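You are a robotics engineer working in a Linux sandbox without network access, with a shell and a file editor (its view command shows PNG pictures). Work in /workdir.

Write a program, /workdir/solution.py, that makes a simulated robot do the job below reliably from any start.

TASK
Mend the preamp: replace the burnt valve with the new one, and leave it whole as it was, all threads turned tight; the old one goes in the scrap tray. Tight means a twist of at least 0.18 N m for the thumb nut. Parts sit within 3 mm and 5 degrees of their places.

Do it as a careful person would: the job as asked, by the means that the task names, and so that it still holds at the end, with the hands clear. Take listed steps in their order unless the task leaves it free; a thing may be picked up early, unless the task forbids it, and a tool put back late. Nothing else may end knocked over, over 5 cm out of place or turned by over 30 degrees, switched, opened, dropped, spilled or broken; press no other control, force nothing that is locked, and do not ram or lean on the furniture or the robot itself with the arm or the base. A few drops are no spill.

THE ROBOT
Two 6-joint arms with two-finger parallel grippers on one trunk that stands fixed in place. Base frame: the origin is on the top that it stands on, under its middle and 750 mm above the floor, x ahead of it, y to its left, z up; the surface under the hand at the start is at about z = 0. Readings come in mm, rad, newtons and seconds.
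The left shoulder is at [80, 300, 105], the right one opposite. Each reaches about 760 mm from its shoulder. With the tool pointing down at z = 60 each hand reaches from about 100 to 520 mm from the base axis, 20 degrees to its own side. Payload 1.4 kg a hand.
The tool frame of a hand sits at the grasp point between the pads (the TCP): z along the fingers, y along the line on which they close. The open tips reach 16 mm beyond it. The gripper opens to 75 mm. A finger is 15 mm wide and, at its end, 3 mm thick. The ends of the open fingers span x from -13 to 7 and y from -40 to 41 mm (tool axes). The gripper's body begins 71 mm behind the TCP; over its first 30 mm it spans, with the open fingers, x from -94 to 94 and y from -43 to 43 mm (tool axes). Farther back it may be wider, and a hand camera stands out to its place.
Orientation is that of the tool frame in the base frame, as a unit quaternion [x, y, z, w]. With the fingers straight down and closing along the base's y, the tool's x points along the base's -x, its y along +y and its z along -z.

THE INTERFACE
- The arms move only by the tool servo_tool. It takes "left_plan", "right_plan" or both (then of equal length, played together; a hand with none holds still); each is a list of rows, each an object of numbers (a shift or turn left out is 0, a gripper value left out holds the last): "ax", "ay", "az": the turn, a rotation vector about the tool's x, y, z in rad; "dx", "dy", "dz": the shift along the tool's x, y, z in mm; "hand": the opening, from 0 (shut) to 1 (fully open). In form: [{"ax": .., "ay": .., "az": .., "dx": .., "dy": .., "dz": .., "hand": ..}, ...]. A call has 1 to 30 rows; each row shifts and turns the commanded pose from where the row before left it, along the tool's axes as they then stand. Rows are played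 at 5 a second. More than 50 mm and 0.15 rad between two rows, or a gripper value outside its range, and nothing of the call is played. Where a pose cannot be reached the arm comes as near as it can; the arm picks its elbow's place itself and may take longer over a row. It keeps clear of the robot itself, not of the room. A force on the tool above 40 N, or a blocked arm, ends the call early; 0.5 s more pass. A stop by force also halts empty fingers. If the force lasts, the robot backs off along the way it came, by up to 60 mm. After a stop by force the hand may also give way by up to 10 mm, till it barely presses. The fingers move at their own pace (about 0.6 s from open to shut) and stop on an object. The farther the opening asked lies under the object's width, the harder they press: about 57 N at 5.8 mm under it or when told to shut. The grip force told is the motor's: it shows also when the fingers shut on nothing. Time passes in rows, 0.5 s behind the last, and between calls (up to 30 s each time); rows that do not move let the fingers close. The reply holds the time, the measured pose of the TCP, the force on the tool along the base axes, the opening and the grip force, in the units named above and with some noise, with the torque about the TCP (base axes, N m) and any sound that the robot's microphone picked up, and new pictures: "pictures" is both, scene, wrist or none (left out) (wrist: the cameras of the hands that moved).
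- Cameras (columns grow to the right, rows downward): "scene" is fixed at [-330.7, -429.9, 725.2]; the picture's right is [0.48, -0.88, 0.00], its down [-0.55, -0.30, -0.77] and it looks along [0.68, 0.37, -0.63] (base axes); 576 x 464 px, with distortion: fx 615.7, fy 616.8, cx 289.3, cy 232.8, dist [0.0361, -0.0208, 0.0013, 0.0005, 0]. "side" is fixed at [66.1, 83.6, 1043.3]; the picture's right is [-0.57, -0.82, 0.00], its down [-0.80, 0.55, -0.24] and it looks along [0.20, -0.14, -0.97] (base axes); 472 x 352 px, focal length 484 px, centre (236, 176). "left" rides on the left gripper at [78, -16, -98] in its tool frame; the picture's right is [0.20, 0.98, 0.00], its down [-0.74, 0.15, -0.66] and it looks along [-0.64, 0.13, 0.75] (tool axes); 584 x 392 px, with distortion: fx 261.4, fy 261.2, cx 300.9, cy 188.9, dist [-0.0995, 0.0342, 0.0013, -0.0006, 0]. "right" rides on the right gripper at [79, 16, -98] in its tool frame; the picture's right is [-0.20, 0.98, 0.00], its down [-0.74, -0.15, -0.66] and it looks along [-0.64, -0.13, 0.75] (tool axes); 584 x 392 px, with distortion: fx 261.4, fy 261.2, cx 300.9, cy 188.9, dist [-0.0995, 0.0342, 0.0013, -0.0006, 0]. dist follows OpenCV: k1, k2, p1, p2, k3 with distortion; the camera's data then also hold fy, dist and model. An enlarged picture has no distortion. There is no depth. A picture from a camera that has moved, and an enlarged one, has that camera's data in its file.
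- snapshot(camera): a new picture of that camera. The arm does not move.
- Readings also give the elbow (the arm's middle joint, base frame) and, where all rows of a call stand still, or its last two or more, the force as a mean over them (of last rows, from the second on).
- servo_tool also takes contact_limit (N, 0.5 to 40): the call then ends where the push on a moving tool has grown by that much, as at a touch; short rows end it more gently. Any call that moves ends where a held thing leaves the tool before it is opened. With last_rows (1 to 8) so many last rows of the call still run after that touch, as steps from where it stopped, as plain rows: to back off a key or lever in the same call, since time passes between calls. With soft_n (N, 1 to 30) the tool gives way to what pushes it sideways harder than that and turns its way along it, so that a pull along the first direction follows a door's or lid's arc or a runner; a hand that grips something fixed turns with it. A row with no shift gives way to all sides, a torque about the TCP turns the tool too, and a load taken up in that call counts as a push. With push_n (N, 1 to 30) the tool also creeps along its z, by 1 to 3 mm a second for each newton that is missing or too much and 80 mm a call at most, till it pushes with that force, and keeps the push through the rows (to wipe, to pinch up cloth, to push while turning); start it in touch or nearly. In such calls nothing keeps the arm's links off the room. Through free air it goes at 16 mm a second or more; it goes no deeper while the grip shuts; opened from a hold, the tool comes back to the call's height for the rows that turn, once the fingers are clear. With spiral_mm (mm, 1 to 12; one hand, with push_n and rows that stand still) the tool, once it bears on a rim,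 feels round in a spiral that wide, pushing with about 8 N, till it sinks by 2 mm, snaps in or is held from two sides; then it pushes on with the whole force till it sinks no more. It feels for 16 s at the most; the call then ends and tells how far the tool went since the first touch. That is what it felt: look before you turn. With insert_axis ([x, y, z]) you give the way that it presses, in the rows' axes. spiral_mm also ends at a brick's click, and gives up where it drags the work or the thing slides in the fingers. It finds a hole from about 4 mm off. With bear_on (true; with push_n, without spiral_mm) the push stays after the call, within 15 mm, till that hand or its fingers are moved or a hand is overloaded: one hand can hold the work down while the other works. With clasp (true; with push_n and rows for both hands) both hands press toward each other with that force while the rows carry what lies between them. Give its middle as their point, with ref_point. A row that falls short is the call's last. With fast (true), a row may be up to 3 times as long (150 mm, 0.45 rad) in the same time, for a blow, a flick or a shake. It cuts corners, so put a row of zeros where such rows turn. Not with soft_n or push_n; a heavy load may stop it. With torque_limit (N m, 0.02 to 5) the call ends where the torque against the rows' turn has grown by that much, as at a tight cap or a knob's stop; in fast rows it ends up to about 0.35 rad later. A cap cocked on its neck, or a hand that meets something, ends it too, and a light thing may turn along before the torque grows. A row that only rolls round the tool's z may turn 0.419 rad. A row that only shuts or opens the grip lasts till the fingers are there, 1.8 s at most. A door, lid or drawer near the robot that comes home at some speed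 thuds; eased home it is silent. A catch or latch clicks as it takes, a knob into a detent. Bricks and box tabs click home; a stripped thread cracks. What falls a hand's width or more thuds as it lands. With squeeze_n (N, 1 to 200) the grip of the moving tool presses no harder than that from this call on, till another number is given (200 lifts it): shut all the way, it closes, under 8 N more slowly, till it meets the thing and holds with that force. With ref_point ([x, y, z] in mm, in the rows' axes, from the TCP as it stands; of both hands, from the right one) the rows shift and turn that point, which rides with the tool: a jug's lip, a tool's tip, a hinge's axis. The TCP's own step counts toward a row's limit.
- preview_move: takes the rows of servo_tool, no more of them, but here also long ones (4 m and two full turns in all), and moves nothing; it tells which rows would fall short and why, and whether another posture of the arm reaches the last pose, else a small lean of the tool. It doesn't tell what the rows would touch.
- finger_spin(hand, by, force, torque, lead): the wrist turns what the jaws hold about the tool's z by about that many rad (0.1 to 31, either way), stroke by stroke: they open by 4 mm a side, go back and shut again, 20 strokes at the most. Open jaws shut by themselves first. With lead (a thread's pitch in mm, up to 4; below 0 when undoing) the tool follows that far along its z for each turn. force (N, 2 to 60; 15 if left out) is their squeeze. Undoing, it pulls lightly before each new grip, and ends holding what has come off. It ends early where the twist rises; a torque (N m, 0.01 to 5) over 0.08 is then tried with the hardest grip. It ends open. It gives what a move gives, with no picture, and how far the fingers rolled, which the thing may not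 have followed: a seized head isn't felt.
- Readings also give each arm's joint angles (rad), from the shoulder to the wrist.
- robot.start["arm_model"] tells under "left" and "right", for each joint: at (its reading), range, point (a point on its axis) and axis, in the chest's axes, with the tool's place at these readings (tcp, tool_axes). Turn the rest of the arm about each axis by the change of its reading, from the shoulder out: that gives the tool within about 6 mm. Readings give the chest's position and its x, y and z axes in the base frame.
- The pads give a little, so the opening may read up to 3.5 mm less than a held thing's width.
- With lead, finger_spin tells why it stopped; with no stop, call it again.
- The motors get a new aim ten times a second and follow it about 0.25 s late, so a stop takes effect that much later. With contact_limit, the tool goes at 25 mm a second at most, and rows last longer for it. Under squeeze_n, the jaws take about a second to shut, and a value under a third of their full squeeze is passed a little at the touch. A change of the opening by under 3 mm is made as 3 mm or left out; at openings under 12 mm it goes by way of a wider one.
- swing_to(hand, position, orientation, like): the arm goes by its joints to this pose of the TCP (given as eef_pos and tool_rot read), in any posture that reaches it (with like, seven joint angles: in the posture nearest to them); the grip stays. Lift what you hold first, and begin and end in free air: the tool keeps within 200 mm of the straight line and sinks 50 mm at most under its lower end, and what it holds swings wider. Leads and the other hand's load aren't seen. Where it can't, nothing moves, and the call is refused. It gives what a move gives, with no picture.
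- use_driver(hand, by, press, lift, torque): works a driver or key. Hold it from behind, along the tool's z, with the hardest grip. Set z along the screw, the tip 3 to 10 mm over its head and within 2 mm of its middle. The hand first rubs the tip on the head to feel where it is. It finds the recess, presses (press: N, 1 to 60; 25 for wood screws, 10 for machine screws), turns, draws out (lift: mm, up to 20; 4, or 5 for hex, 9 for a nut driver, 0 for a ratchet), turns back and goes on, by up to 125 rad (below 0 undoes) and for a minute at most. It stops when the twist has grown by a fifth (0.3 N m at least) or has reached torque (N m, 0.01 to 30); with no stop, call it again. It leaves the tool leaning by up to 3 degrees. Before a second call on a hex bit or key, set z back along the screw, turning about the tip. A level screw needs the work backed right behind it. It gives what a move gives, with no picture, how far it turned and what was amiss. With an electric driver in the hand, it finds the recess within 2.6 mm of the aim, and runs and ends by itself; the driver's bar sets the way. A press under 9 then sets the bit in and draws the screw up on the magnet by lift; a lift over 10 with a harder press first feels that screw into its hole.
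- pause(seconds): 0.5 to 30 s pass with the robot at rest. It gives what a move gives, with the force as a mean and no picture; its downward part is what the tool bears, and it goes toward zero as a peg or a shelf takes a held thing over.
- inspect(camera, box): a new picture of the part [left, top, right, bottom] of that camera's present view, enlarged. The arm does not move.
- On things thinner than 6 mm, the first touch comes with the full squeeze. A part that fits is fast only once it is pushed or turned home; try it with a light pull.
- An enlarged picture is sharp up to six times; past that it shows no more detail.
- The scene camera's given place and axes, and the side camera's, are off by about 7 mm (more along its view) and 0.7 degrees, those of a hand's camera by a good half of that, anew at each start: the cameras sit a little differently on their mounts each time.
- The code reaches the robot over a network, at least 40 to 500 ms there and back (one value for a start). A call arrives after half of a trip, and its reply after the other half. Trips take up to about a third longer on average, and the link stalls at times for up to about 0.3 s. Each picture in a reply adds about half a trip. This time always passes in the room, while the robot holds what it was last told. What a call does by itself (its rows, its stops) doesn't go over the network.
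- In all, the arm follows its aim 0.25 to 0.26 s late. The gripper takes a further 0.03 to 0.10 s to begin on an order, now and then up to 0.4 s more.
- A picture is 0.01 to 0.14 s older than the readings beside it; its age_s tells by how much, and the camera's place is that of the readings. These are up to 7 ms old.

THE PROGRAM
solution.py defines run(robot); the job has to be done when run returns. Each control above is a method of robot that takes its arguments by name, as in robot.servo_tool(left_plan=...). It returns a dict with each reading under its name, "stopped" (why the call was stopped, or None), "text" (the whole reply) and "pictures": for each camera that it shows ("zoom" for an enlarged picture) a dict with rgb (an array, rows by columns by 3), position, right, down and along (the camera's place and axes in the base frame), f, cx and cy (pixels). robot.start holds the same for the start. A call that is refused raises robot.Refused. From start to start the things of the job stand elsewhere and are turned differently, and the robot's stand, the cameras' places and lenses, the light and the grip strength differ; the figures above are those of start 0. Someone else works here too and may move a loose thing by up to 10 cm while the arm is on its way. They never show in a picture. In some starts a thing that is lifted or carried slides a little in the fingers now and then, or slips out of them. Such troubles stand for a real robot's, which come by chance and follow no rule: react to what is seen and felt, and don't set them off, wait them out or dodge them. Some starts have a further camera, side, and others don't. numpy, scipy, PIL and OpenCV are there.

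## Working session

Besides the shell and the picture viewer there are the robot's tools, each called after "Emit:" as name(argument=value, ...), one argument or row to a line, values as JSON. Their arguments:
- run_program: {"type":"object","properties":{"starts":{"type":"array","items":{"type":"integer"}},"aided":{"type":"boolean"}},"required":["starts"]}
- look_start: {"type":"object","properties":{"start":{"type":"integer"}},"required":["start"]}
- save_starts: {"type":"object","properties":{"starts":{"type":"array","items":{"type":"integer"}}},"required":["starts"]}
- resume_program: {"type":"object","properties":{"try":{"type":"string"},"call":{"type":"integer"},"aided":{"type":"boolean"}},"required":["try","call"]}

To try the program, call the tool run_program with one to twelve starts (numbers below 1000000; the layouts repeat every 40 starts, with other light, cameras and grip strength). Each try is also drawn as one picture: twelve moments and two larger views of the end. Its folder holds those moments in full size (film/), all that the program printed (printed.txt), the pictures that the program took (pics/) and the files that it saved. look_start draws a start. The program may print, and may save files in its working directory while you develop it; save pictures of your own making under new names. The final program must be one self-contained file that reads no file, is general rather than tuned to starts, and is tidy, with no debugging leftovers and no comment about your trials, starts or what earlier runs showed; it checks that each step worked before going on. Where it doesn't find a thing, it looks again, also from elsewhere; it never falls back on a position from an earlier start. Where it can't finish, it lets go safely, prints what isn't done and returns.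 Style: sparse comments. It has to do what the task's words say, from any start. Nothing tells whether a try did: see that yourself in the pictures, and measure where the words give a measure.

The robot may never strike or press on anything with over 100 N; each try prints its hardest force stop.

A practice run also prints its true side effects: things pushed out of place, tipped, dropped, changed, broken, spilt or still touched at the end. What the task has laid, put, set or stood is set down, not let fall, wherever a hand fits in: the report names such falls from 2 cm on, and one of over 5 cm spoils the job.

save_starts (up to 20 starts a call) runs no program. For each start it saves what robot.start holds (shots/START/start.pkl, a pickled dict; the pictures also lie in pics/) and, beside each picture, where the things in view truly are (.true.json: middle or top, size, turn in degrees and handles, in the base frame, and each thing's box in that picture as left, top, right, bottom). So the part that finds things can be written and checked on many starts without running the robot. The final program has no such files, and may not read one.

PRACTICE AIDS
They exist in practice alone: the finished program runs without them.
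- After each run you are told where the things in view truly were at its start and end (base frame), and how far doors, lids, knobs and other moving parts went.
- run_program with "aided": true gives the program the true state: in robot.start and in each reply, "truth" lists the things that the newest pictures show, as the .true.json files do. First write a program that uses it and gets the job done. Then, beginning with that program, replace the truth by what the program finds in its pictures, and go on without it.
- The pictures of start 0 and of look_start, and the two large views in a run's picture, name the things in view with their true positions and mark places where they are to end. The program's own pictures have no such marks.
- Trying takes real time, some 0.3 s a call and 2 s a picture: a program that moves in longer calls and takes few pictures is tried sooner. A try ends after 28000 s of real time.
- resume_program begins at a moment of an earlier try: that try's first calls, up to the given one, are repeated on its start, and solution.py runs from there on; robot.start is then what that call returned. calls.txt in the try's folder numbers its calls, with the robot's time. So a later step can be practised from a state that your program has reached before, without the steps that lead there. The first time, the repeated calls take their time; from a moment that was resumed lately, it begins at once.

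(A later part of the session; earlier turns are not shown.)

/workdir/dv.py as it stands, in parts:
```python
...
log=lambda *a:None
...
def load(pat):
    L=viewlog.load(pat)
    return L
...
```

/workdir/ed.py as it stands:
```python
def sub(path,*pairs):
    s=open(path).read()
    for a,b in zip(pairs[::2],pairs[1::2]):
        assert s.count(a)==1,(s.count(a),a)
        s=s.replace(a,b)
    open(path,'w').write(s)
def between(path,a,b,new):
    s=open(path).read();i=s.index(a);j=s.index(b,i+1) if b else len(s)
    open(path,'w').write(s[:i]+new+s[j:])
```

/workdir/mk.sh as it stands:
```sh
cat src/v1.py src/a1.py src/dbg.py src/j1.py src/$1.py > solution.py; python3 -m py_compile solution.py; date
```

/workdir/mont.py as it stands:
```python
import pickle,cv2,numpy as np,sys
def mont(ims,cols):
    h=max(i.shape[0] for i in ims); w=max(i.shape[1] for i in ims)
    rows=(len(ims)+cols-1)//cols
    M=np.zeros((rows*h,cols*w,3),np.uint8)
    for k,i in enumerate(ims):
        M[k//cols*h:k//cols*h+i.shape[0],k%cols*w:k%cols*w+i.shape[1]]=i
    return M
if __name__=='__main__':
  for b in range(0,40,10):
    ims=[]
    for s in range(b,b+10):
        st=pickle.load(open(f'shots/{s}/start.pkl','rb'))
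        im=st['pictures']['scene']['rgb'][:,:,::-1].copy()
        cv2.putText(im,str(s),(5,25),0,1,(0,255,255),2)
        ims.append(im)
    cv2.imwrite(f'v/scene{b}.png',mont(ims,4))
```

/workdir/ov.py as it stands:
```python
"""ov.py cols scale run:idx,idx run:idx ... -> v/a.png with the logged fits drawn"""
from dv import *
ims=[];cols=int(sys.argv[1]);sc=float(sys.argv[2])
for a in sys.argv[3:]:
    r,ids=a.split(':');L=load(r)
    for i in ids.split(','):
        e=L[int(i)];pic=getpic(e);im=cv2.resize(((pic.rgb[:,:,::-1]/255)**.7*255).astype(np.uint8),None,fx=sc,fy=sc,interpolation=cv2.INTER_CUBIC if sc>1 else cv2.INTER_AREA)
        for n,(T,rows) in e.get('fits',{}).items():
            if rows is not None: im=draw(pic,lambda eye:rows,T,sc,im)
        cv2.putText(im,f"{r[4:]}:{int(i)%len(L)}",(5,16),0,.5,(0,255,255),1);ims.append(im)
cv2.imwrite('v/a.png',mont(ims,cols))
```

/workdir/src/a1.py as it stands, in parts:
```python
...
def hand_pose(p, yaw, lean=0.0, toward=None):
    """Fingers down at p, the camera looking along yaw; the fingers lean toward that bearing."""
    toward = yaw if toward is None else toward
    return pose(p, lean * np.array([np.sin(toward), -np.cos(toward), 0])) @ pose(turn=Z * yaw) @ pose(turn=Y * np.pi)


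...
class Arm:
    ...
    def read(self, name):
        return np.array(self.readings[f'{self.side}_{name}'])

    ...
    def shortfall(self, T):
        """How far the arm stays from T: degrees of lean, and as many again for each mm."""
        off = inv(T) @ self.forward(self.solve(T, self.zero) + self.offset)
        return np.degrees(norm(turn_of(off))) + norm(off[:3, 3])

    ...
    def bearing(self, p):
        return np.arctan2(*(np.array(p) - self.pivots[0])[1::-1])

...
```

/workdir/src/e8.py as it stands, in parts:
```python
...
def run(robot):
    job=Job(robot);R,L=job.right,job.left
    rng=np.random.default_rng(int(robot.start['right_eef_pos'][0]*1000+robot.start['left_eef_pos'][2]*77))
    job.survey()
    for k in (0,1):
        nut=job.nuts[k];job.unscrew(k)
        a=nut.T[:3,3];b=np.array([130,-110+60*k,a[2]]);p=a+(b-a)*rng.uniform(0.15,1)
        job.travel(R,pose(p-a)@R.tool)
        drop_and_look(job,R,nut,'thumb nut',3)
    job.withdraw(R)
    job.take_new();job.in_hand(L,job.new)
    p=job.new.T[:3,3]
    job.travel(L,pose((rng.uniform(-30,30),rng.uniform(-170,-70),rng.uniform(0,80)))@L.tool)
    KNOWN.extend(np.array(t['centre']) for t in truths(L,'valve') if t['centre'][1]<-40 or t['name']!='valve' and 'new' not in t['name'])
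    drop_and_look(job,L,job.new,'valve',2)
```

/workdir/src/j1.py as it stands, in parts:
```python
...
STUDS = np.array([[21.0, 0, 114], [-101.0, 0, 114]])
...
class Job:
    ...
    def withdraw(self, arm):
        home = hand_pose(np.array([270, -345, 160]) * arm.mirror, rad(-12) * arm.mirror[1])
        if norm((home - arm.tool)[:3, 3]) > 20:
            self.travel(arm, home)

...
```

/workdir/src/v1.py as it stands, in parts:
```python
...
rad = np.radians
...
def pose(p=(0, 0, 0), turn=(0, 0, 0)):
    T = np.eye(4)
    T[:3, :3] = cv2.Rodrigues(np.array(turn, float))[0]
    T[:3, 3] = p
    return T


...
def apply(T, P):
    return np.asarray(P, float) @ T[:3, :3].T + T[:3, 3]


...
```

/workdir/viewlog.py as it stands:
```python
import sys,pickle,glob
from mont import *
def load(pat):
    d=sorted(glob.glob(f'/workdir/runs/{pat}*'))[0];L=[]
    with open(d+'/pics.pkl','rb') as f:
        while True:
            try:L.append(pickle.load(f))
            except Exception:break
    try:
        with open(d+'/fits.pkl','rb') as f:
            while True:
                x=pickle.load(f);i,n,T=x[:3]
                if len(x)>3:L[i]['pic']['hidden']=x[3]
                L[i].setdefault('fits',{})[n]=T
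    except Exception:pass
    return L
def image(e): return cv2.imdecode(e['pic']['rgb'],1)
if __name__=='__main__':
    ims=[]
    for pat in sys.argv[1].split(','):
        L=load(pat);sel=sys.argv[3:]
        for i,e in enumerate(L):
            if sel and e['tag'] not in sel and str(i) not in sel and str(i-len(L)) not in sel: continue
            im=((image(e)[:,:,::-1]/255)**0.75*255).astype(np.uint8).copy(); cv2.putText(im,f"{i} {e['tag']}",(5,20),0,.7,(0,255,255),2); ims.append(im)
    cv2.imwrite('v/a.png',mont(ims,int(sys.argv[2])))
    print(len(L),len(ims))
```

Emit:
run_program(
  starts=[110,111,112,113,114,115],
  aided=true,
)

```text
start 110: the program ran to its end; ended at 460 s after 244 calls; force stops 0; side effects: none; picture: runs/017_start110/film.png
truly, at the start (base frame, mm): preamp middle [289.0, -138.0, 64.0], turned -102.0 degrees; valve cage middle [298.0, -99.0, 75.0], turned -102.0 degrees; valve middle [303.0, -74.0, 73.0], turned -102.0 degrees; valve middle [283.0, 193.0, 42.0], turned -64.0 degrees; thumb nut middle [310.0, -39.0, 121.0], turned -102.0 degrees; thumb nut middle [285.0, -159.0, 121.0], turned -102.0 degrees; burnt valve middle [292.0, -125.0, 73.0], turned -102.0 degrees; scrap tray inside top [316.0, -365.0, 4.0], turned -92.0 degrees; green plug middle [452.0, 309.0, 7.0], turned -90.0 degrees; red lead middle [334.0, 329.0, 4.0]; green plug middle [452.0, 349.0, 7.0], turned -90.0 degrees; scrap tray middle [316.0, -365.0, 15.0], turned -92.0 degrees; blue lead middle [334.0, 389.0, 4.0]; red plug middle [242.0, 309.0, 7.0], turned -90.0 degrees; valve holder middle [283.0, 193.0, 10.0], turned -64.0 degrees; green lead middle [545.0, 329.0, 4.0]
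truly, at the end (base frame, mm): preamp middle [289.0, -138.0, 64.0], turned -102.0 degrees; valve cage middle [297.0, -99.0, 75.0], turned -102.0 degrees; valve middle [303.0, -73.0, 73.0], turned -102.0 degrees; valve middle [283.0, 193.0, 42.0], turned -64.0 degrees; thumb nut middle [122.0, -108.0, 8.0], turned -64.0 degrees; burnt valve middle [292.0, -124.0, 73.0], turned -102.0 degrees; scrap tray inside top [316.0, -365.0, 4.0], turned -92.0 degrees; valve holder middle [283.0, 193.0, 10.0], turned -64.0 degrees; scrap tray middle [316.0, -365.0, 15.0], turned -92.0 degrees; red plug middle [242.0, 309.0, 7.0], turned -90.0 degrees; white plug middle [242.0, -461.0, 7.0], turned -90.0 degrees; red plug middle [242.0, 349.0, 7.0], turned -90.0 degrees; red lead middle [334.0, 329.0, 4.0]; blue plug middle [242.0, 369.0, 7.0], turned -90.0 degrees; white plug middle [242.0, -501.0, 7.0], turned -90.0 degrees; white lead middle [335.0, -481.0, 4.0]
DROP thumb nut [ 136. -113.  143.] [('thumb nut', [122.0, -108.0, 8.0], -64.0, 0)] ['heard: thud']
DROP thumb nut [177. -48. 138.] [('thumb nut', [165.0, -47.0, 8.0], 69.0, 0)] ['heard: thud']
EXC ValueError('could not broadcast input array from shape (2,3) into shape (3,)')

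start 111: the program ran to its end; ended at 260 s after 135 calls; force stops 0; side effects: none; picture: runs/017_start111/film.png
truly, at the start (base frame, mm): preamp middle [259.0, -146.0, 64.0], turned -76.0 degrees; valve cage middle [249.0, -107.0, 75.0], turned -76.0 degrees; valve middle [319.0, 218.0, 42.0], turned -92.0 degrees; thumb nut middle [235.0, -47.0, 121.0], turned -76.0 degrees; thumb nut middle [264.0, -166.0, 121.0], turned -76.0 degrees; scrap tray inside top [280.0, -374.0, 4.0], turned -91.0 degrees; green plug middle [452.0, 309.0, 7.0], turned -90.0 degrees; red lead middle [334.0, 329.0, 4.0]; green plug middle [452.0, 349.0, 7.0], turned -90.0 degrees; valve holder middle [319.0, 218.0, 10.0], turned -92.0 degrees; blue lead middle [334.0, 389.0, 4.0]; scrap tray middle [280.0, -374.0, 15.0], turned -91.0 degrees; red plug middle [242.0, 309.0, 7.0], turned -90.0 degrees; green lead middle [545.0, 329.0, 4.0]; red plug middle [242.0, 349.0, 7.0], turned -90.0 degrees; blue plug middle [242.0, 369.0, 7.0], turned -90.0 degrees
truly, at the end (base frame, mm): preamp middle [259.0, -146.0, 64.0], turned -76.0 degrees; valve cage middle [249.0, -107.0, 75.0], turned -76.0 degrees; valve middle [319.0, 218.0, 42.0], turned -92.0 degrees; thumb nut middle [143.0, -49.0, 8.0], turned -109.0 degrees; thumb nut middle [67.0, -160.0, 8.0], turned -114.0 degrees; scrap tray inside top [280.0, -374.0, 4.0], turned -91.0 degrees; valve holder middle [319.0, 218.0, 10.0], turned -92.0 degrees; red plug middle [242.0, 309.0, 7.0], turned -90.0 degrees; scrap tray middle [280.0, -374.0, 15.0], turned -91.0 degrees; red lead middle [334.0, 329.0, 4.0]; red plug middle [242.0, 349.0, 7.0], turned -90.0 degrees; blue plug middle [242.0, 369.0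, 7.0], turned -90.0 degrees; white plug middle [242.0, -461.0, 7.0], turned -90.0 degrees; blue lead middle [334.0, 389.0, 4.0]; white lead middle [335.0, -481.0, 4.0]; white plug middle [242.0, -501.0, 7.0], turned -90.0 degrees
DROP thumb nut [ 182. -132.  143.] [('thumb nut', [67.0, -160.0, 8.0], -114.0, 180)] ['heard: thud']
DROP thumb nut [152. -49. 142.] [('thumb nut', [143.0, -49.0, 8.0], -109.0, 180)] []
EXC ValueError('could not broadcast input array from shape (2,3) into shape (3,)')

start 112: the program ran to its end; ended at 351 s after 199 calls; force stops 0; side effects: none; picture: runs/017_start112/film.png
truly, at the start (base frame, mm): preamp middle [303.0, -150.0, 64.0], turned -94.0 degrees; valve cage middle [306.0, -110.0, 75.0], turned -94.0 degrees; valve middle [308.0, -84.0, 73.0], turned -94.0 degrees; valve middle [273.0, 217.0, 42.0], turned -91.0 degrees; thumb nut middle [311.0, -49.0, 121.0], turned -94.0 degrees; thumb nut middle [302.0, -171.0, 121.0], turned -94.0 degrees; burnt valve middle [304.0, -136.0, 73.0], turned -94.0 degrees; scrap tray inside top [304.0, -375.0, 4.0], turned -90.0 degrees; green plug middle [452.0, 309.0, 7.0], turned -90.0 degrees; red lead middle [334.0, 329.0, 4.0]; green plug middle [452.0, 349.0, 7.0], turned -90.0 degrees; blue lead middle [334.0, 389.0, 4.0]; scrap tray middle [304.0, -375.0, 15.0], turned -90.0 degrees; valve holder middle [273.0, 217.0, 10.0], turned -91.0 degrees; red plug middle [242.0, 309.0, 7.0], turned -90.0 degrees; red plug middle [242.0, 349.0, 7.0], turned -90.0 degrees
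truly, at the end (base frame, mm): preamp middle [303.0, -150.0, 64.0], turned -94.0 degrees; valve cage middle [307.0, -110.0, 75.0], turned -94.0 degrees; valve middle [308.0, -84.0, 73.0], turned -94.0 degrees; valve middle [273.0, 217.0, 42.0], turned -91.0 degrees; thumb nut middle [241.0, -51.0, 44.0], turned 75.0 degrees; thumb nut middle [251.0, -152.0, 44.0], turned -59.0 degrees; burnt valve middle [304.0, -136.0, 73.0], turned -94.0 degrees; scrap tray inside top [304.0, -375.0, 4.0], turned -90.0 degrees; valve holder middle [273.0, 217.0, 10.0], turned -91.0 degrees; red plug middle [242.0, 309.0, 7.0], turned -90.0 degrees; scrap tray middle [304.0, -375.0, 15.0], turned -90.0 degrees; red plug middle [242.0, 349.0, 7.0], turned -90.0 degrees; white plug middle [242.0, -461.0, 7.0], turned -90.0 degrees; blue plug middle [242.0, 369.0, 7.0], turned -90.0 degrees; red lead middle [334.0, 329.0, 4.0]; white plug middle [242.0, -501.0, 7.0], turned -90.0 degrees
DROP thumb nut [ 264. -153.  141.] [('thumb nut', [250.0, -152.0, 44.0], -59.0, 0)] ['heard: thud']
DROP thumb nut [254. -49. 138.] [('thumb nut', [241.0, -51.0, 44.0], 75.0, 0)] ['heard: thud']
EXC ValueError('could not broadcast input array from shape (2,3) into shape (3,)')

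start 113: the program ran to its end; ended at 291 s after 132 calls; force stops 0; side effects: none; picture: runs/017_start113/film.png
truly, at the start (base frame, mm): preamp middle [280.0, -143.0, 64.0], turned -73.0 degrees; valve cage middle [268.0, -104.0, 75.0], turned -73.0 degrees; valve middle [271.0, 242.0, 42.0], turned -101.0 degrees; thumb nut middle [250.0, -46.0, 121.0], turned -73.0 degrees; thumb nut middle [286.0, -163.0, 121.0], turned -73.0 degrees; burnt valve middle [276.0, -129.0, 73.0], turned -73.0 degrees; scrap tray inside top [300.0, -368.0, 4.0], turned -90.0 degrees; green plug middle [452.0, 309.0, 7.0], turned -90.0 degrees; red lead middle [334.0, 329.0, 4.0]; green plug middle [452.0, 349.0, 7.0], turned -90.0 degrees; blue lead middle [334.0, 389.0, 4.0]; scrap tray middle [300.0, -368.0, 15.0], turned -90.0 degrees; valve holder middle [271.0, 242.0, 10.0], turned -101.0 degrees; red plug middle [242.0, 309.0, 7.0], turned -90.0 degrees; green lead middle [545.0, 329.0, 4.0]; yellow lead middle [334.0, 449.0, 4.0]
truly, at the end (base frame, mm): preamp middle [280.0, -143.0, 64.0], turned -73.0 degrees; valve cage middle [268.0, -104.0, 75.0], turned -73.0 degrees; valve middle [261.0, -79.0, 73.0], turned -73.0 degrees; valve middle [271.0, 242.0, 42.0], turned -101.0 degrees; thumb nut middle [144.0, -57.0, 8.0], turned -114.0 degrees; thumb nut middle [222.0, -144.0, 44.0], turned -36.0 degrees; burnt valve middle [276.0, -129.0, 73.0], turned -73.0 degrees; scrap tray inside top [300.0, -368.0, 4.0], turned -90.0 degrees; valve holder middle [271.0, 242.0, 10.0], turned -101.0 degrees; red plug middle [242.0, 309.0, 7.0], turned -90.0 degrees; scrap tray middle [300.0, -368.0, 15.0], turned -90.0 degrees; red plug middle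 [242.0, 349.0, 7.0], turned -90.0 degrees; blue plug middle [242.0, 369.0, 7.0], turned -90.0 degrees; red lead middle [334.0, 329.0, 4.0]; white plug middle [242.0, -461.0, 7.0], turned -90.0 degrees; blue plug middle [242.0, 409.0, 7.0], turned -90.0 degrees
DROP thumb nut [ 226. -146.  141.] [('thumb nut', [222.0, -144.0, 44.0], -36.0, 0)] ['heard: thud']
DROP thumb nut [179. -50. 142.] [('thumb nut', [144.0, -57.0, 8.0], -114.0, 180)] ['heard: thud']
EXC ValueError('could not broadcast input array from shape (2,3) into shape (3,)')

start 114: the program ran to its end; ended at 275 s after 132 calls; force stops 0; side effects: none; picture: runs/017_start114/film.png
truly, at the start (base frame, mm): preamp middle [244.0, -140.0, 64.0], turned -103.0 degrees; valve cage middle [253.0, -101.0, 75.0], turned -103.0 degrees; valve middle [259.0, -76.0, 73.0], turned -103.0 degrees; valve middle [290.0, 238.0, 42.0], turned -88.0 degrees; thumb nut middle [267.0, -42.0, 121.0], turned -103.0 degrees; thumb nut middle [239.0, -160.0, 121.0], turned -103.0 degrees; burnt valve middle [247.0, -126.0, 73.0], turned -103.0 degrees; scrap tray inside top [296.0, -373.0, 4.0], turned -88.0 degrees; green plug middle [452.0, 309.0, 7.0], turned -90.0 degrees; red lead middle [334.0, 329.0, 4.0]; green plug middle [452.0, 349.0, 7.0], turned -90.0 degrees; blue lead middle [334.0, 389.0, 4.0]; valve holder middle [290.0, 238.0, 10.0], turned -88.0 degrees; scrap tray middle [296.0, -373.0, 15.0], turned -88.0 degrees; red plug middle [242.0, 309.0, 7.0], turned -90.0 degrees; green lead middle [545.0, 329.0, 4.0]
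truly, at the end (base frame, mm): preamp middle [244.0, -140.0, 64.0], turned -103.0 degrees; valve cage middle [253.0, -101.0, 75.0], turned -103.0 degrees; valve middle [259.0, -76.0, 73.0], turned -103.0 degrees; valve middle [290.0, 238.0, 42.0], turned -88.0 degrees; thumb nut middle [206.0, -47.0, 44.0], turned -72.0 degrees; thumb nut middle [139.0, -117.0, 8.0], turned -62.0 degrees; burnt valve middle [247.0, -126.0, 73.0], turned -103.0 degrees; scrap tray inside top [296.0, -373.0, 4.0], turned -88.0 degrees; valve holder middle [290.0, 238.0, 10.0], turned -88.0 degrees; red plug middle [242.0, 309.0, 7.0], turned -90.0 degrees; scrap tray middle [296.0, -373.0, 15.0], turned -88.0 degrees; red plug middle [242.0, 349.0, 7.0], turned -90.0 degrees; blue plug middle [242.0, 369.0, 7.0], turned -90.0 degrees; red lead middle [334.0, 329.0, 4.0]; white plug middle [242.0, -461.0, 7.0], turned -90.0 degrees; blue plug middle [242.0, 409.0, 7.0], turned -90.0 degrees
DROP thumb nut [ 141. -114.  140.] [('thumb nut', [139.0, -117.0, 8.0], -62.0, 0)] ['heard: thud']
DROP thumb nut [208. -42. 145.] [('thumb nut', [206.0, -47.0, 44.0], -72.0, 0)] ['heard: thud']
EXC ValueError('could not broadcast input array from shape (2,3) into shape (3,)')

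start 115: the program ran to its end; ended at 330 s after 143 calls; force stops 0; side effects: none; picture: runs/017_start115/film.png
truly, at the start (base frame, mm): preamp middle [251.0, -148.0, 64.0], turned -86.0 degrees; valve cage middle [248.0, -108.0, 75.0], turned -86.0 degrees; valve middle [246.0, -82.0, 73.0], turned -86.0 degrees; valve middle [307.0, 187.0, 42.0], turned -80.0 degrees; thumb nut middle [243.0, -47.0, 121.0], turned -86.0 degrees; thumb nut middle [252.0, -169.0, 121.0], turned -86.0 degrees; burnt valve middle [250.0, -134.0, 73.0], turned -86.0 degrees; scrap tray inside top [271.0, -365.0, 4.0], turned -85.0 degrees; green plug middle [452.0, 309.0, 7.0], turned -90.0 degrees; red lead middle [334.0, 329.0, 4.0]; green plug middle [452.0, 349.0, 7.0], turned -90.0 degrees; blue lead middle [334.0, 389.0, 4.0]; valve holder middle [307.0, 188.0, 10.0], turned -80.0 degrees; scrap tray middle [271.0, -365.0, 15.0], turned -85.0 degrees; red plug middle [242.0, 309.0, 7.0], turned -90.0 degrees; green lead middle [545.0, 329.0, 4.0]
truly, at the end (base frame, mm): preamp middle [251.0, -148.0, 64.0], turned -86.0 degrees; valve cage middle [248.0, -108.0, 75.0], turned -86.0 degrees; valve middle [246.0, -82.0, 73.0], turned -86.0 degrees; valve middle [307.0, 187.0, 42.0], turned -80.0 degrees; thumb nut middle [139.0, -50.0, 8.0], turned -50.0 degrees; thumb nut middle [191.0, -141.0, 44.0], turned -48.0 degrees; burnt valve middle [250.0, -134.0, 73.0], turned -86.0 degrees; scrap tray inside top [271.0, -365.0, 4.0], turned -85.0 degrees; valve holder middle [307.0, 188.0, 10.0], turned -80.0 degrees; scrap tray middle [271.0, -365.0, 15.0], turned -85.0 degrees; red plug middle [242.0, 309.0, 7.0], turned -90.0 degrees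; red plug middle [242.0, 349.0, 7.0], turned -90.0 degrees; white plug middle [242.0, -461.0, 7.0], turned -90.0 degrees; red lead middle [334.0, 329.0, 4.0]; blue plug middle [242.0, 369.0, 7.0], turned -90.0 degrees; white lead middle [335.0, -481.0, 4.0]
DROP thumb nut [ 188. -142.  143.] [('thumb nut', [191.0, -141.0, 44.0], -48.0, 0)] ['heard: thud']
DROP thumb nut [136. -51. 143.] [('thumb nut', [139.0, -50.0, 8.0], -50.0, 0)] ['heard: thud']
EXC ValueError('could not broadcast input array from shape (2,3) into shape (3,)')
```

```bash
cd /workdir && tail -12 runs/017_start110/log.txt | cut -c1-200; grep -E '^(stroke|range|see |measure|poor)' runs/017_start110/log.txt | cut -c1-110 | head -60
```

```text
         ~^^^^^^^
  File "solution.py", line 1492, in run
    job.take_new();job.in_hand(L,job.new)
    ~~~~~~~~~~~~^^
  File "solution.py", line 1379, in take_new
    seat = self.preamp.T @ pose(SOCKETS[self.burnt])
                           ~~~~^^^^^^^^^^^^^^^^^^^^^
  File "solution.py", line 16, in pose
    T[:3, 3] = p
    ~^^^^^^^
ValueError: could not broadcast input array from shape (2,3) into shape (3,)

see valve holder left 5 0.93 105 [291.61 185.37   0.  ] -68.94 tool in it [-91.38   6.05 146.91] off [-0.   -0
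range [-60.66 139.34] 0.7
see preamp right 6 0.90 278 [ 301.85 -142.29   -0.  ] -102.21 tool in it [ 26.36  -0.6  161.29] off [-0.   -0.
see preamp right 7 0.91 224 [ 301.73 -142.16    0.  ] -102.20 tool in it [ 26.42  -0.52 161.33] off [-0.   -0.
measure thumb nut 7 0.88 56 [ 20.96  -0.03 114.66] [ 0.04 -0.1  -0.  ]
see preamp right 8 0.92 173 [ 300.73 -142.16   -0.  ] -101.85 tool in it [ 21.12   0.25 133.68] off [-0.   -0.
measure thumb nut 8 0.68 44 [ 20.82   0.05 114.31] [-0.03 -0.26 -0.  ]
stroke 0 0.9 rise 0.7 [ 22.39   0.71 134.46]
stroke 1 1.4 rise 1.0 [ 23.19   2.58 135.02]
stroke 2 2.0 rise 0.9 [ 22.82   2.46 135.69]
stroke 3 2.5 rise 0.8 [ 22.55   2.22 136.6 ]
see preamp right 9 0.89 168 [ 301.88 -144.11    0.  ] -102.14 tool in it [ 20.37  -0.7  134.75] off [-0.   -0.
measure thumb nut 9 0.65 42 [ 20.89   0.02 116.31] [ 0.01 -0.12 -0.  ]
stroke 4 2.9 rise 1.8 [ 19.82  -0.39 138.63]
stroke 5 3.4 rise 1.8 [ 19.7   -1.65 137.49]
stroke 6 4.0 rise 1.5 [ 19.8   -1.3  138.83]
stroke 7 4.5 rise 1.0 [ 20.93  -0.53 137.81]
see preamp right 10 0.75 171 [ 301.78 -142.79   -0.  ] -102.33 tool in it [ 21.57   1.2  137.05] off [-0.   -0
measure thumb nut 10 0.69 45 [ 20.95  -0.15 119.19] [ 0.19 -0.13 -0.  ]
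stroke 8 5.7 rise 1.7 [ 20.44  -1.32 141.01]
stroke 9 6.3 rise 1.8 [ 21.21  -0.63 140.52]
stroke 10 6.9 rise 4.7 [ 19.92  -1.01 144.29]
range [ 74.21 154.21] 2.5
see preamp right 16 0.99 165 [ 300.78 -144.29    0.  ] -102.55 tool in it [-102.89   -1.01  161.23] off [ 0.  
see preamp right 17 1.00 102 [ 300.7  -144.27    0.  ] -102.51 tool in it [-102.85   -0.9   161.3 ] off [ 0.  
measure thumb nut 17 0.94 61 [-100.95    0.06  114.08] [-0.02  0.05 -0.  ]
see preamp right 18 0.98 97 [ 300.94 -141.18    0.  ] -102.41 tool in it [-100.63    1.04  132.19] off [ 0.   
measure thumb nut 18 0.70 45 [-100.9     0.15  113.49] [-0.05  0.14 -0.  ]
stroke 0 0.2 rise 0.0 [-100.02    1.48  133.55]
stroke 1 0.4 rise 0.7 [-99.96   0.68 134.21]
stroke 2 0.7 rise 0.5 [-100.61   -0.12  134.55]
stroke 3 0.9 rise -0.2 [-100.81    1.1   134.83]
see preamp right 19 0.97 97 [ 300.83 -141.54    0.  ] -102.52 tool in it [-101.47   -0.08  133.27] off [ 0.   
measure thumb nut 19 0.61 39 [-100.9     0.09  114.37] [ 0.02  0.1  -0.  ]
stroke 4 0.6 rise 0.2 [-100.79    0.55  130.84]
stroke 5 0.8 rise -0.4 [-100.44    1.54  135.3 ]
stroke 6 1.0 rise 0.0 [-101.46    0.53  134.46]
stroke 7 1.3 rise -0.1 [-101.93   -0.96  134.68]
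see preamp right 20 1.00 102 [ 300.74 -142.47   -0.  ] -102.47 tool in it [-100.85   -0.94  134.86] off [ 0.  
measure thumb nut 20 0.64 41 [-100.93    0.05  115.51] [-0.    0.12 -0.  ]
stroke 8 1.7 rise -0.0 [-101.09   -0.46  134.2 ]
stroke 9 2.0 rise 0.8 [-101.23    0.3   136.16]
stroke 10 2.2 rise 1.4 [-100.96    0.23  136.35]
stroke 11 2.4 rise 1.1 [-101.49   -0.73  135.84]
see preamp right 21 1.00 101 [ 300.76 -142.21   -0.  ] -102.49 tool in it [-101.1     0.07  136.67] off [ 0.  
measure thumb nut 21 0.67 43 [-100.93    0.02  116.32] [-0.01  0.12 -0.  ]
stroke 12 2.5 rise -0.0 [-100.99    0.51  132.82]
stroke 13 2.8 rise 1.1 [-100.79    0.21  136.95]
stroke 14 3.0 rise 0.4 [-101.93   -0.04  138.03]
stroke 15 3.2 rise 0.3 [-101.36    0.98  136.63]
see preamp right 22 0.97 100 [ 300.95 -140.78   -0.  ] -102.49 tool in it [-99.11  -0.98 136.95] off [ 0.    0
measure thumb nut 22 0.69 44 [-100.89    0.13  116.86] [-0.02  0.11 -0.  ]
stroke 16 3.1 rise -0.3 [-100.59   -0.52  135.34]
stroke 17 3.3 rise 0.5 [-101.67   -0.91  136.91]
stroke 18 3.5 rise -0.3 [-100.34   -0.69  136.41]
stroke 19 3.7 rise -0.1 [-100.79   -0.96  136.67]
see preamp right 23 0.97 100 [ 300.72 -141.35    0.  ] -102.51 tool in it [-102.1     0.89  135.9 ] off [ 0.  
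measure thumb nut 23 0.66 42 [-100.88    0.11  117.96] [-0.02  0.16 -0.  ]
stroke 20 4.2 rise 1.3 [-101.36    1.24  134.28]
stroke 21 4.4 rise 0.1 [-101.45    1.13  138.6 ]
```

```bash
cd /workdir && grep -h -E '^range' runs/01[67]_*/log.txt | grep -v ' 0.7$' | tr '\n' ';'; echo; cat > t_r2.py <<'E'
from dv import *
class R: pass
r=R();r.start=pickle.load(open('shots/30/start.pkl','rb'))
a=Arm(r,'right',dict(r.start))
L=load('017_start110');a.offset=L[15]['offset'];print(np.degrees(a.offset),np.degrees(L[17]['offset']),np.degrees(L[22]['offset']))
for off in (L[15]['offset'],L[22]['offset']):
  a.offset=off
  p=apply(pose((301,-142,0),Z*rad(-102.4)),STUDS[1]+Z*26)
  for k in (1,0):
    p=apply(pose((301,-142,0),Z*rad(-102.4)),STUDS[k]+Z*26)
    print(p,np.array([a.shortfall(hand_pose(p,a.bearing(p)+rad(y))) for y in range(-110,111,10)]).round(1))
E
python3 t_r2.py; python3 - <<'E'
import re,glob,os
s=''
for d in sorted(glob.glob('/workdir/runs/017_*')):
    ids=[m for m in re.findall(r'SHOT (\d+) (\d+)',open(d+'/log.txt').read())]
    s+=' '+os.path.basename(d)+':'+','.join(i[1] for i in ids)
print(s);os.system('cd /workdir; python3 ov.py 6 0.5 '+s)
E
```

```text
range [ 74.21 154.21] 2.5;range [ 63.55 153.55] 2.5;
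[-0.   -0.17 -0.3  -2.17  0.94 -4.23] [ 0.    0.41 -0.56 -1.77  0.83 -3.84] [ 0.    0.48 -0.54 -2.11  0.79 -3.84]
[322.69 -43.36 140.  ] [0.  0.  0.  0.  0.1 0.7 1.3 1.8 2.2 2.5 2.7 2.8 2.7 2.5 2.2 1.8 1.3 0.7 0.1 0.  0.  0.  0. ]
[ 296.49 -162.51  140.  ] [0. 0. 0. 0. 0. 0. 0. 0. 0. 0. 0. 0. 0. 0. 0. 0. 0. 0. 0. 0. 0. 0. 0.]
[322.69 -43.36 140.  ] [0.  0.  0.  0.  0.1 0.7 1.3 1.8 2.2 2.5 2.7 2.8 2.7 2.5 2.2 1.7 1.2 0.7 0.1 0.  0.  0.  0. ]
[ 296.49 -162.51  140.  ] [0. 0. 0. 0. 0. 0. 0. 0. 0. 0. 0. 0. 0. 0. 0. 0. 0. 0. 0. 0. 0. 0. 0.]
 017_start110:13,15,31,33 017_start111:14,16,24,26 017_start112:13,15,28,30 017_start113:13,15,23,25 017_start114:13,15,23,25 017_start115:18,20,28,30
```

View /workdir/v/a.png

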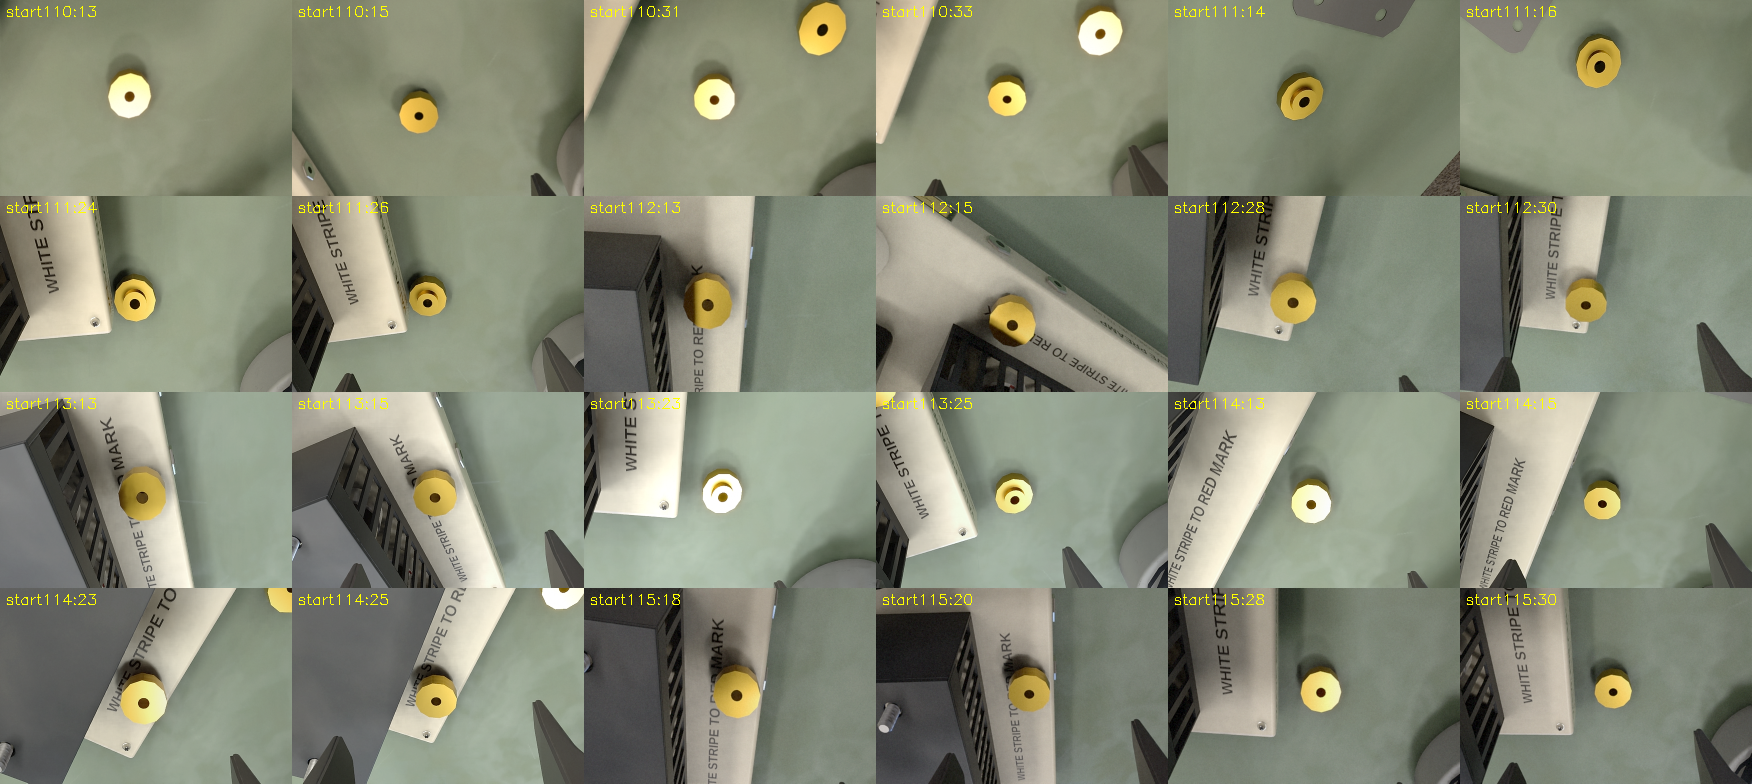

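```bash
cd /workdir && python3 - <<'E'
from ed import *
between('src/e8.py',"    for k in (0,1):","    job.withdraw(R)","    job.burnt=0\n")
sub('src/e8.py',"rng.uniform(-170,-70)","rng.uniform(-150,-70)")
E
sh mk.sh e8
```

```text
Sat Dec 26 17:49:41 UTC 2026
```

Emit:
run_program(
  starts=[110,111,112,113],
  aided=true,
)

```text
start 110: the program ran to its end; ended at 69 s after 42 calls; force stops 0; side effects: none; picture: runs/018_start110/film.png
truly, at the start (base frame, mm): preamp middle [289.0, -138.0, 64.0], turned -102.0 degrees; valve cage middle [298.0, -99.0, 75.0], turned -102.0 degrees; valve middle [303.0, -74.0, 73.0], turned -102.0 degrees; valve middle [283.0, 193.0, 42.0], turned -64.0 degrees; thumb nut middle [310.0, -39.0, 121.0], turned -102.0 degrees; thumb nut middle [285.0, -159.0, 121.0], turned -102.0 degrees; burnt valve middle [292.0, -125.0, 73.0], turned -102.0 degrees; scrap tray inside top [316.0, -365.0, 4.0], turned -92.0 degrees; green plug middle [452.0, 309.0, 7.0], turned -90.0 degrees; red lead middle [334.0, 329.0, 4.0]; green plug middle [452.0, 349.0, 7.0], turned -90.0 degrees; scrap tray middle [316.0, -365.0, 15.0], turned -92.0 degrees; blue lead middle [334.0, 389.0, 4.0]; red plug middle [242.0, 309.0, 7.0], turned -90.0 degrees; valve holder middle [283.0, 193.0, 10.0], turned -64.0 degrees; green lead middle [545.0, 329.0, 4.0]
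truly, at the end (base frame, mm): preamp middle [289.0, -138.0, 64.0], turned -102.0 degrees; valve cage middle [298.0, -99.0, 75.0], turned -102.0 degrees; valve middle [303.0, -74.0, 73.0], turned -102.0 degrees; valve middle [307.0, 102.0, 36.0], turned -64.0 degrees; thumb nut middle [285.0, -159.0, 121.0], turned -102.0 degrees; burnt valve middle [292.0, -125.0, 73.0], turned -102.0 degrees; scrap tray inside top [316.0, -365.0, 4.0], turned -92.0 degrees; scrap tray middle [316.0, -365.0, 15.0], turned -92.0 degrees; valve holder middle [283.0, 193.0, 10.0], turned -64.0 degrees; white plug middle [242.0, -461.0, 7.0], turned -90.0 degrees; white plug middle [242.0, -501.0, 7.0], turned -90.0 degrees; white lead middle [335.0, -481.0, 4.0]; purple plug middle [242.0, -521.0, 7.0], turned -90.0 degrees; red plug middle [242.0, 309.0, 7.0], turned -90.0 degrees; red lead middle [334.0, 329.0, 4.0]; purple lead middle [334.0, -541.0, 4.0]
DROP valve [329.  97. 109.] [('valve', [307.0, 102.0, 36.0], -64.0, 0)] ['heard: thud']

start 111: the program ran to its end; ended at 59 s after 46 calls; force stops 0; side effects: none; picture: runs/018_start111/film.png
truly, at the start (base frame, mm): preamp middle [259.0, -146.0, 64.0], turned -76.0 degrees; valve cage middle [249.0, -107.0, 75.0], turned -76.0 degrees; valve middle [319.0, 218.0, 42.0], turned -92.0 degrees; thumb nut middle [235.0, -47.0, 121.0], turned -76.0 degrees; thumb nut middle [264.0, -166.0, 121.0], turned -76.0 degrees; scrap tray inside top [280.0, -374.0, 4.0], turned -91.0 degrees; green plug middle [452.0, 309.0, 7.0], turned -90.0 degrees; red lead middle [334.0, 329.0, 4.0]; green plug middle [452.0, 349.0, 7.0], turned -90.0 degrees; valve holder middle [319.0, 218.0, 10.0], turned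 -92.0 degrees; blue lead middle [334.0, 389.0, 4.0]; scrap tray middle [280.0, -374.0, 15.0], turned -91.0 degrees; red plug middle [242.0, 309.0, 7.0], turned -90.0 degrees; green lead middle [545.0, 329.0, 4.0]; red plug middle [242.0, 349.0, 7.0], turned -90.0 degrees; blue plug middle [242.0, 369.0, 7.0], turned -90.0 degrees
truly, at the end (base frame, mm): preamp middle [259.0, -146.0, 64.0], turned -76.0 degrees; valve cage middle [249.0, -107.0, 75.0], turned -76.0 degrees; valve middle [323.0, 131.0, 36.0], turned -92.0 degrees; thumb nut middle [235.0, -47.0, 121.0], turned -76.0 degrees; thumb nut middle [264.0, -166.0, 121.0], turned -76.0 degrees; scrap tray inside top [280.0, -374.0, 4.0], turned -91.0 degrees; scrap tray middle [280.0, -374.0, 15.0], turned -91.0 degrees; valve holder middle [319.0, 218.0, 10.0], turned -92.0 degrees; white plug middle [242.0, -461.0, 7.0], turned -90.0 degrees; white lead middle [335.0, -481.0, 4.0]; white plug middle [242.0, -501.0, 7.0], turned -90.0 degrees; purple plug middle [242.0, -521.0, 7.0], turned -90.0 degrees; red plug middle [242.0, 309.0, 7.0], turned -90.0 degrees; red lead middle [334.0, 329.0, 4.0]; purple lead middle [334.0, -541.0, 4.0]; green plug middle [452.0, 309.0, 7.0], turned -90.0 degrees
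DROP valve [314. 128. 126.] [('valve', [323.0, 131.0, 36.0], -92.0, 0)] ['heard: thud']

start 112: the program ran to its end; ended at 60 s after 42 calls; force stops 0; side effects: none; picture: runs/018_start112/film.png
truly, at the start (base frame, mm): preamp middle [303.0, -150.0, 64.0], turned -94.0 degrees; valve cage middle [306.0, -110.0, 75.0], turned -94.0 degrees; valve middle [308.0, -84.0, 73.0], turned -94.0 degrees; valve middle [273.0, 217.0, 42.0], turned -91.0 degrees; thumb nut middle [311.0, -49.0, 121.0], turned -94.0 degrees; thumb nut middle [302.0, -171.0, 121.0], turned -94.0 degrees; burnt valve middle [304.0, -136.0, 73.0], turned -94.0 degrees; scrap tray inside top [304.0, -375.0, 4.0], turned -90.0 degrees; green plug middle [452.0, 309.0, 7.0], turned -90.0 degrees; red lead middle [334.0, 329.0, 4.0]; green plug middle [452.0, 349.0, 7.0], turned -90.0 degrees; blue lead middle [334.0, 389.0, 4.0]; scrap tray middle [304.0, -375.0, 15.0], turned -90.0 degrees; valve holder middle [273.0, 217.0, 10.0], turned -91.0 degrees; red plug middle [242.0, 309.0, 7.0], turned -90.0 degrees; red plug middle [242.0, 349.0, 7.0], turned -90.0 degrees
truly, at the end (base frame, mm): preamp middle [303.0, -150.0, 64.0], turned -94.0 degrees; valve cage middle [306.0, -110.0, 75.0], turned -94.0 degrees; valve middle [308.0, -84.0, 73.0], turned -94.0 degrees; valve middle [236.0, 31.0, 15.0], turned 8.0 degrees; thumb nut middle [311.0, -49.0, 121.0], turned -94.0 degrees; thumb nut middle [302.0, -171.0, 121.0], turned -94.0 degrees; burnt valve middle [304.0, -136.0, 73.0], turned -94.0 degrees; scrap tray inside top [304.0, -375.0, 4.0], turned -90.0 degrees; scrap tray middle [304.0, -375.0, 15.0], turned -90.0 degrees; white plug middle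 [242.0, -461.0, 7.0], turned -90.0 degrees; valve holder middle [272.0, 217.0, 10.0], turned -91.0 degrees; white plug middle [242.0, -501.0, 7.0], turned -90.0 degrees; white lead middle [335.0, -481.0, 4.0]; purple plug middle [242.0, -521.0, 7.0], turned -90.0 degrees; purple lead middle [334.0, -541.0, 4.0]; purple plug middle [242.0, -561.0, 7.0], turned -90.0 degrees
DROP valve [268.  88.  54.] [('valve', [236.0, 31.0, 15.0], 8.0, 95)] []

start 113: the program ran to its end; ended at 70 s after 42 calls; force stops 0; side effects: none; picture: runs/018_start113/film.png
truly, at the start (base frame, mm): preamp middle [280.0, -143.0, 64.0], turned -73.0 degrees; valve cage middle [268.0, -104.0, 75.0], turned -73.0 degrees; valve middle [271.0, 242.0, 42.0], turned -101.0 degrees; thumb nut middle [250.0, -46.0, 121.0], turned -73.0 degrees; thumb nut middle [286.0, -163.0, 121.0], turned -73.0 degrees; burnt valve middle [276.0, -129.0, 73.0], turned -73.0 degrees; scrap tray inside top [300.0, -368.0, 4.0], turned -90.0 degrees; green plug middle [452.0, 309.0, 7.0], turned -90.0 degrees; red lead middle [334.0, 329.0, 4.0]; green plug middle [452.0, 349.0, 7.0], turned -90.0 degrees; blue lead middle [334.0, 389.0, 4.0]; scrap tray middle [300.0, -368.0, 15.0], turned -90.0 degrees; valve holder middle [271.0, 242.0, 10.0], turned -101.0 degrees; red plug middle [242.0, 309.0, 7.0], turned -90.0 degrees; green lead middle [545.0, 329.0, 4.0]; yellow lead middle [334.0, 449.0, 4.0]
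truly, at the end (base frame, mm): preamp middle [280.0, -143.0, 64.0], turned -73.0 degrees; valve cage middle [268.0, -104.0, 75.0], turned -73.0 degrees; valve middle [261.0, -79.0, 73.0], turned -73.0 degrees; valve middle [256.0, 137.0, 36.0], turned -101.0 degrees; thumb nut middle [250.0, -46.0, 121.0], turned -73.0 degrees; thumb nut middle [286.0, -163.0, 121.0], turned -73.0 degrees; burnt valve middle [276.0, -129.0, 73.0], turned -73.0 degrees; scrap tray inside top [300.0, -368.0, 4.0], turned -90.0 degrees; scrap tray middle [300.0, -368.0, 15.0], turned -90.0 degrees; valve holder middle [271.0, 242.0, 10.0], turned -101.0 degrees; white plug middle [242.0, -461.0, 7.0], turned -90.0 degrees; white lead middle [335.0, -481.0, 4.0]; white plug middle [242.0, -501.0, 7.0], turned -90.0 degrees; red plug middle [242.0, 309.0, 7.0], turned -90.0 degrees; purple plug middle [242.0, -521.0, 7.0], turned -90.0 degrees; purple lead middle [334.0, -541.0, 4.0]
DROP valve [261. 131.  68.] [('valve', [256.0, 137.0, 36.0], -101.0, 0)] []
```

```bash
cd /workdir && python3 - <<'E'
import re,glob,os
s=''
for d in sorted(glob.glob('/workdir/runs/018_*'))[1:]:
    ids=[m for m in re.findall(r'SHOT (\d+) (\d+)',open(d+'/log.txt').read())]
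    s+=' '+os.path.basename(d)+':'+','.join([ids[0][0],ids[0][1],ids[1][1]])
print(s);os.system('cd /workdir; python3 ov.py 3 1 '+s)
E
```

```text
 018_start111:14,15,17 018_start112:12,13,15 018_start113:12,13,15
```

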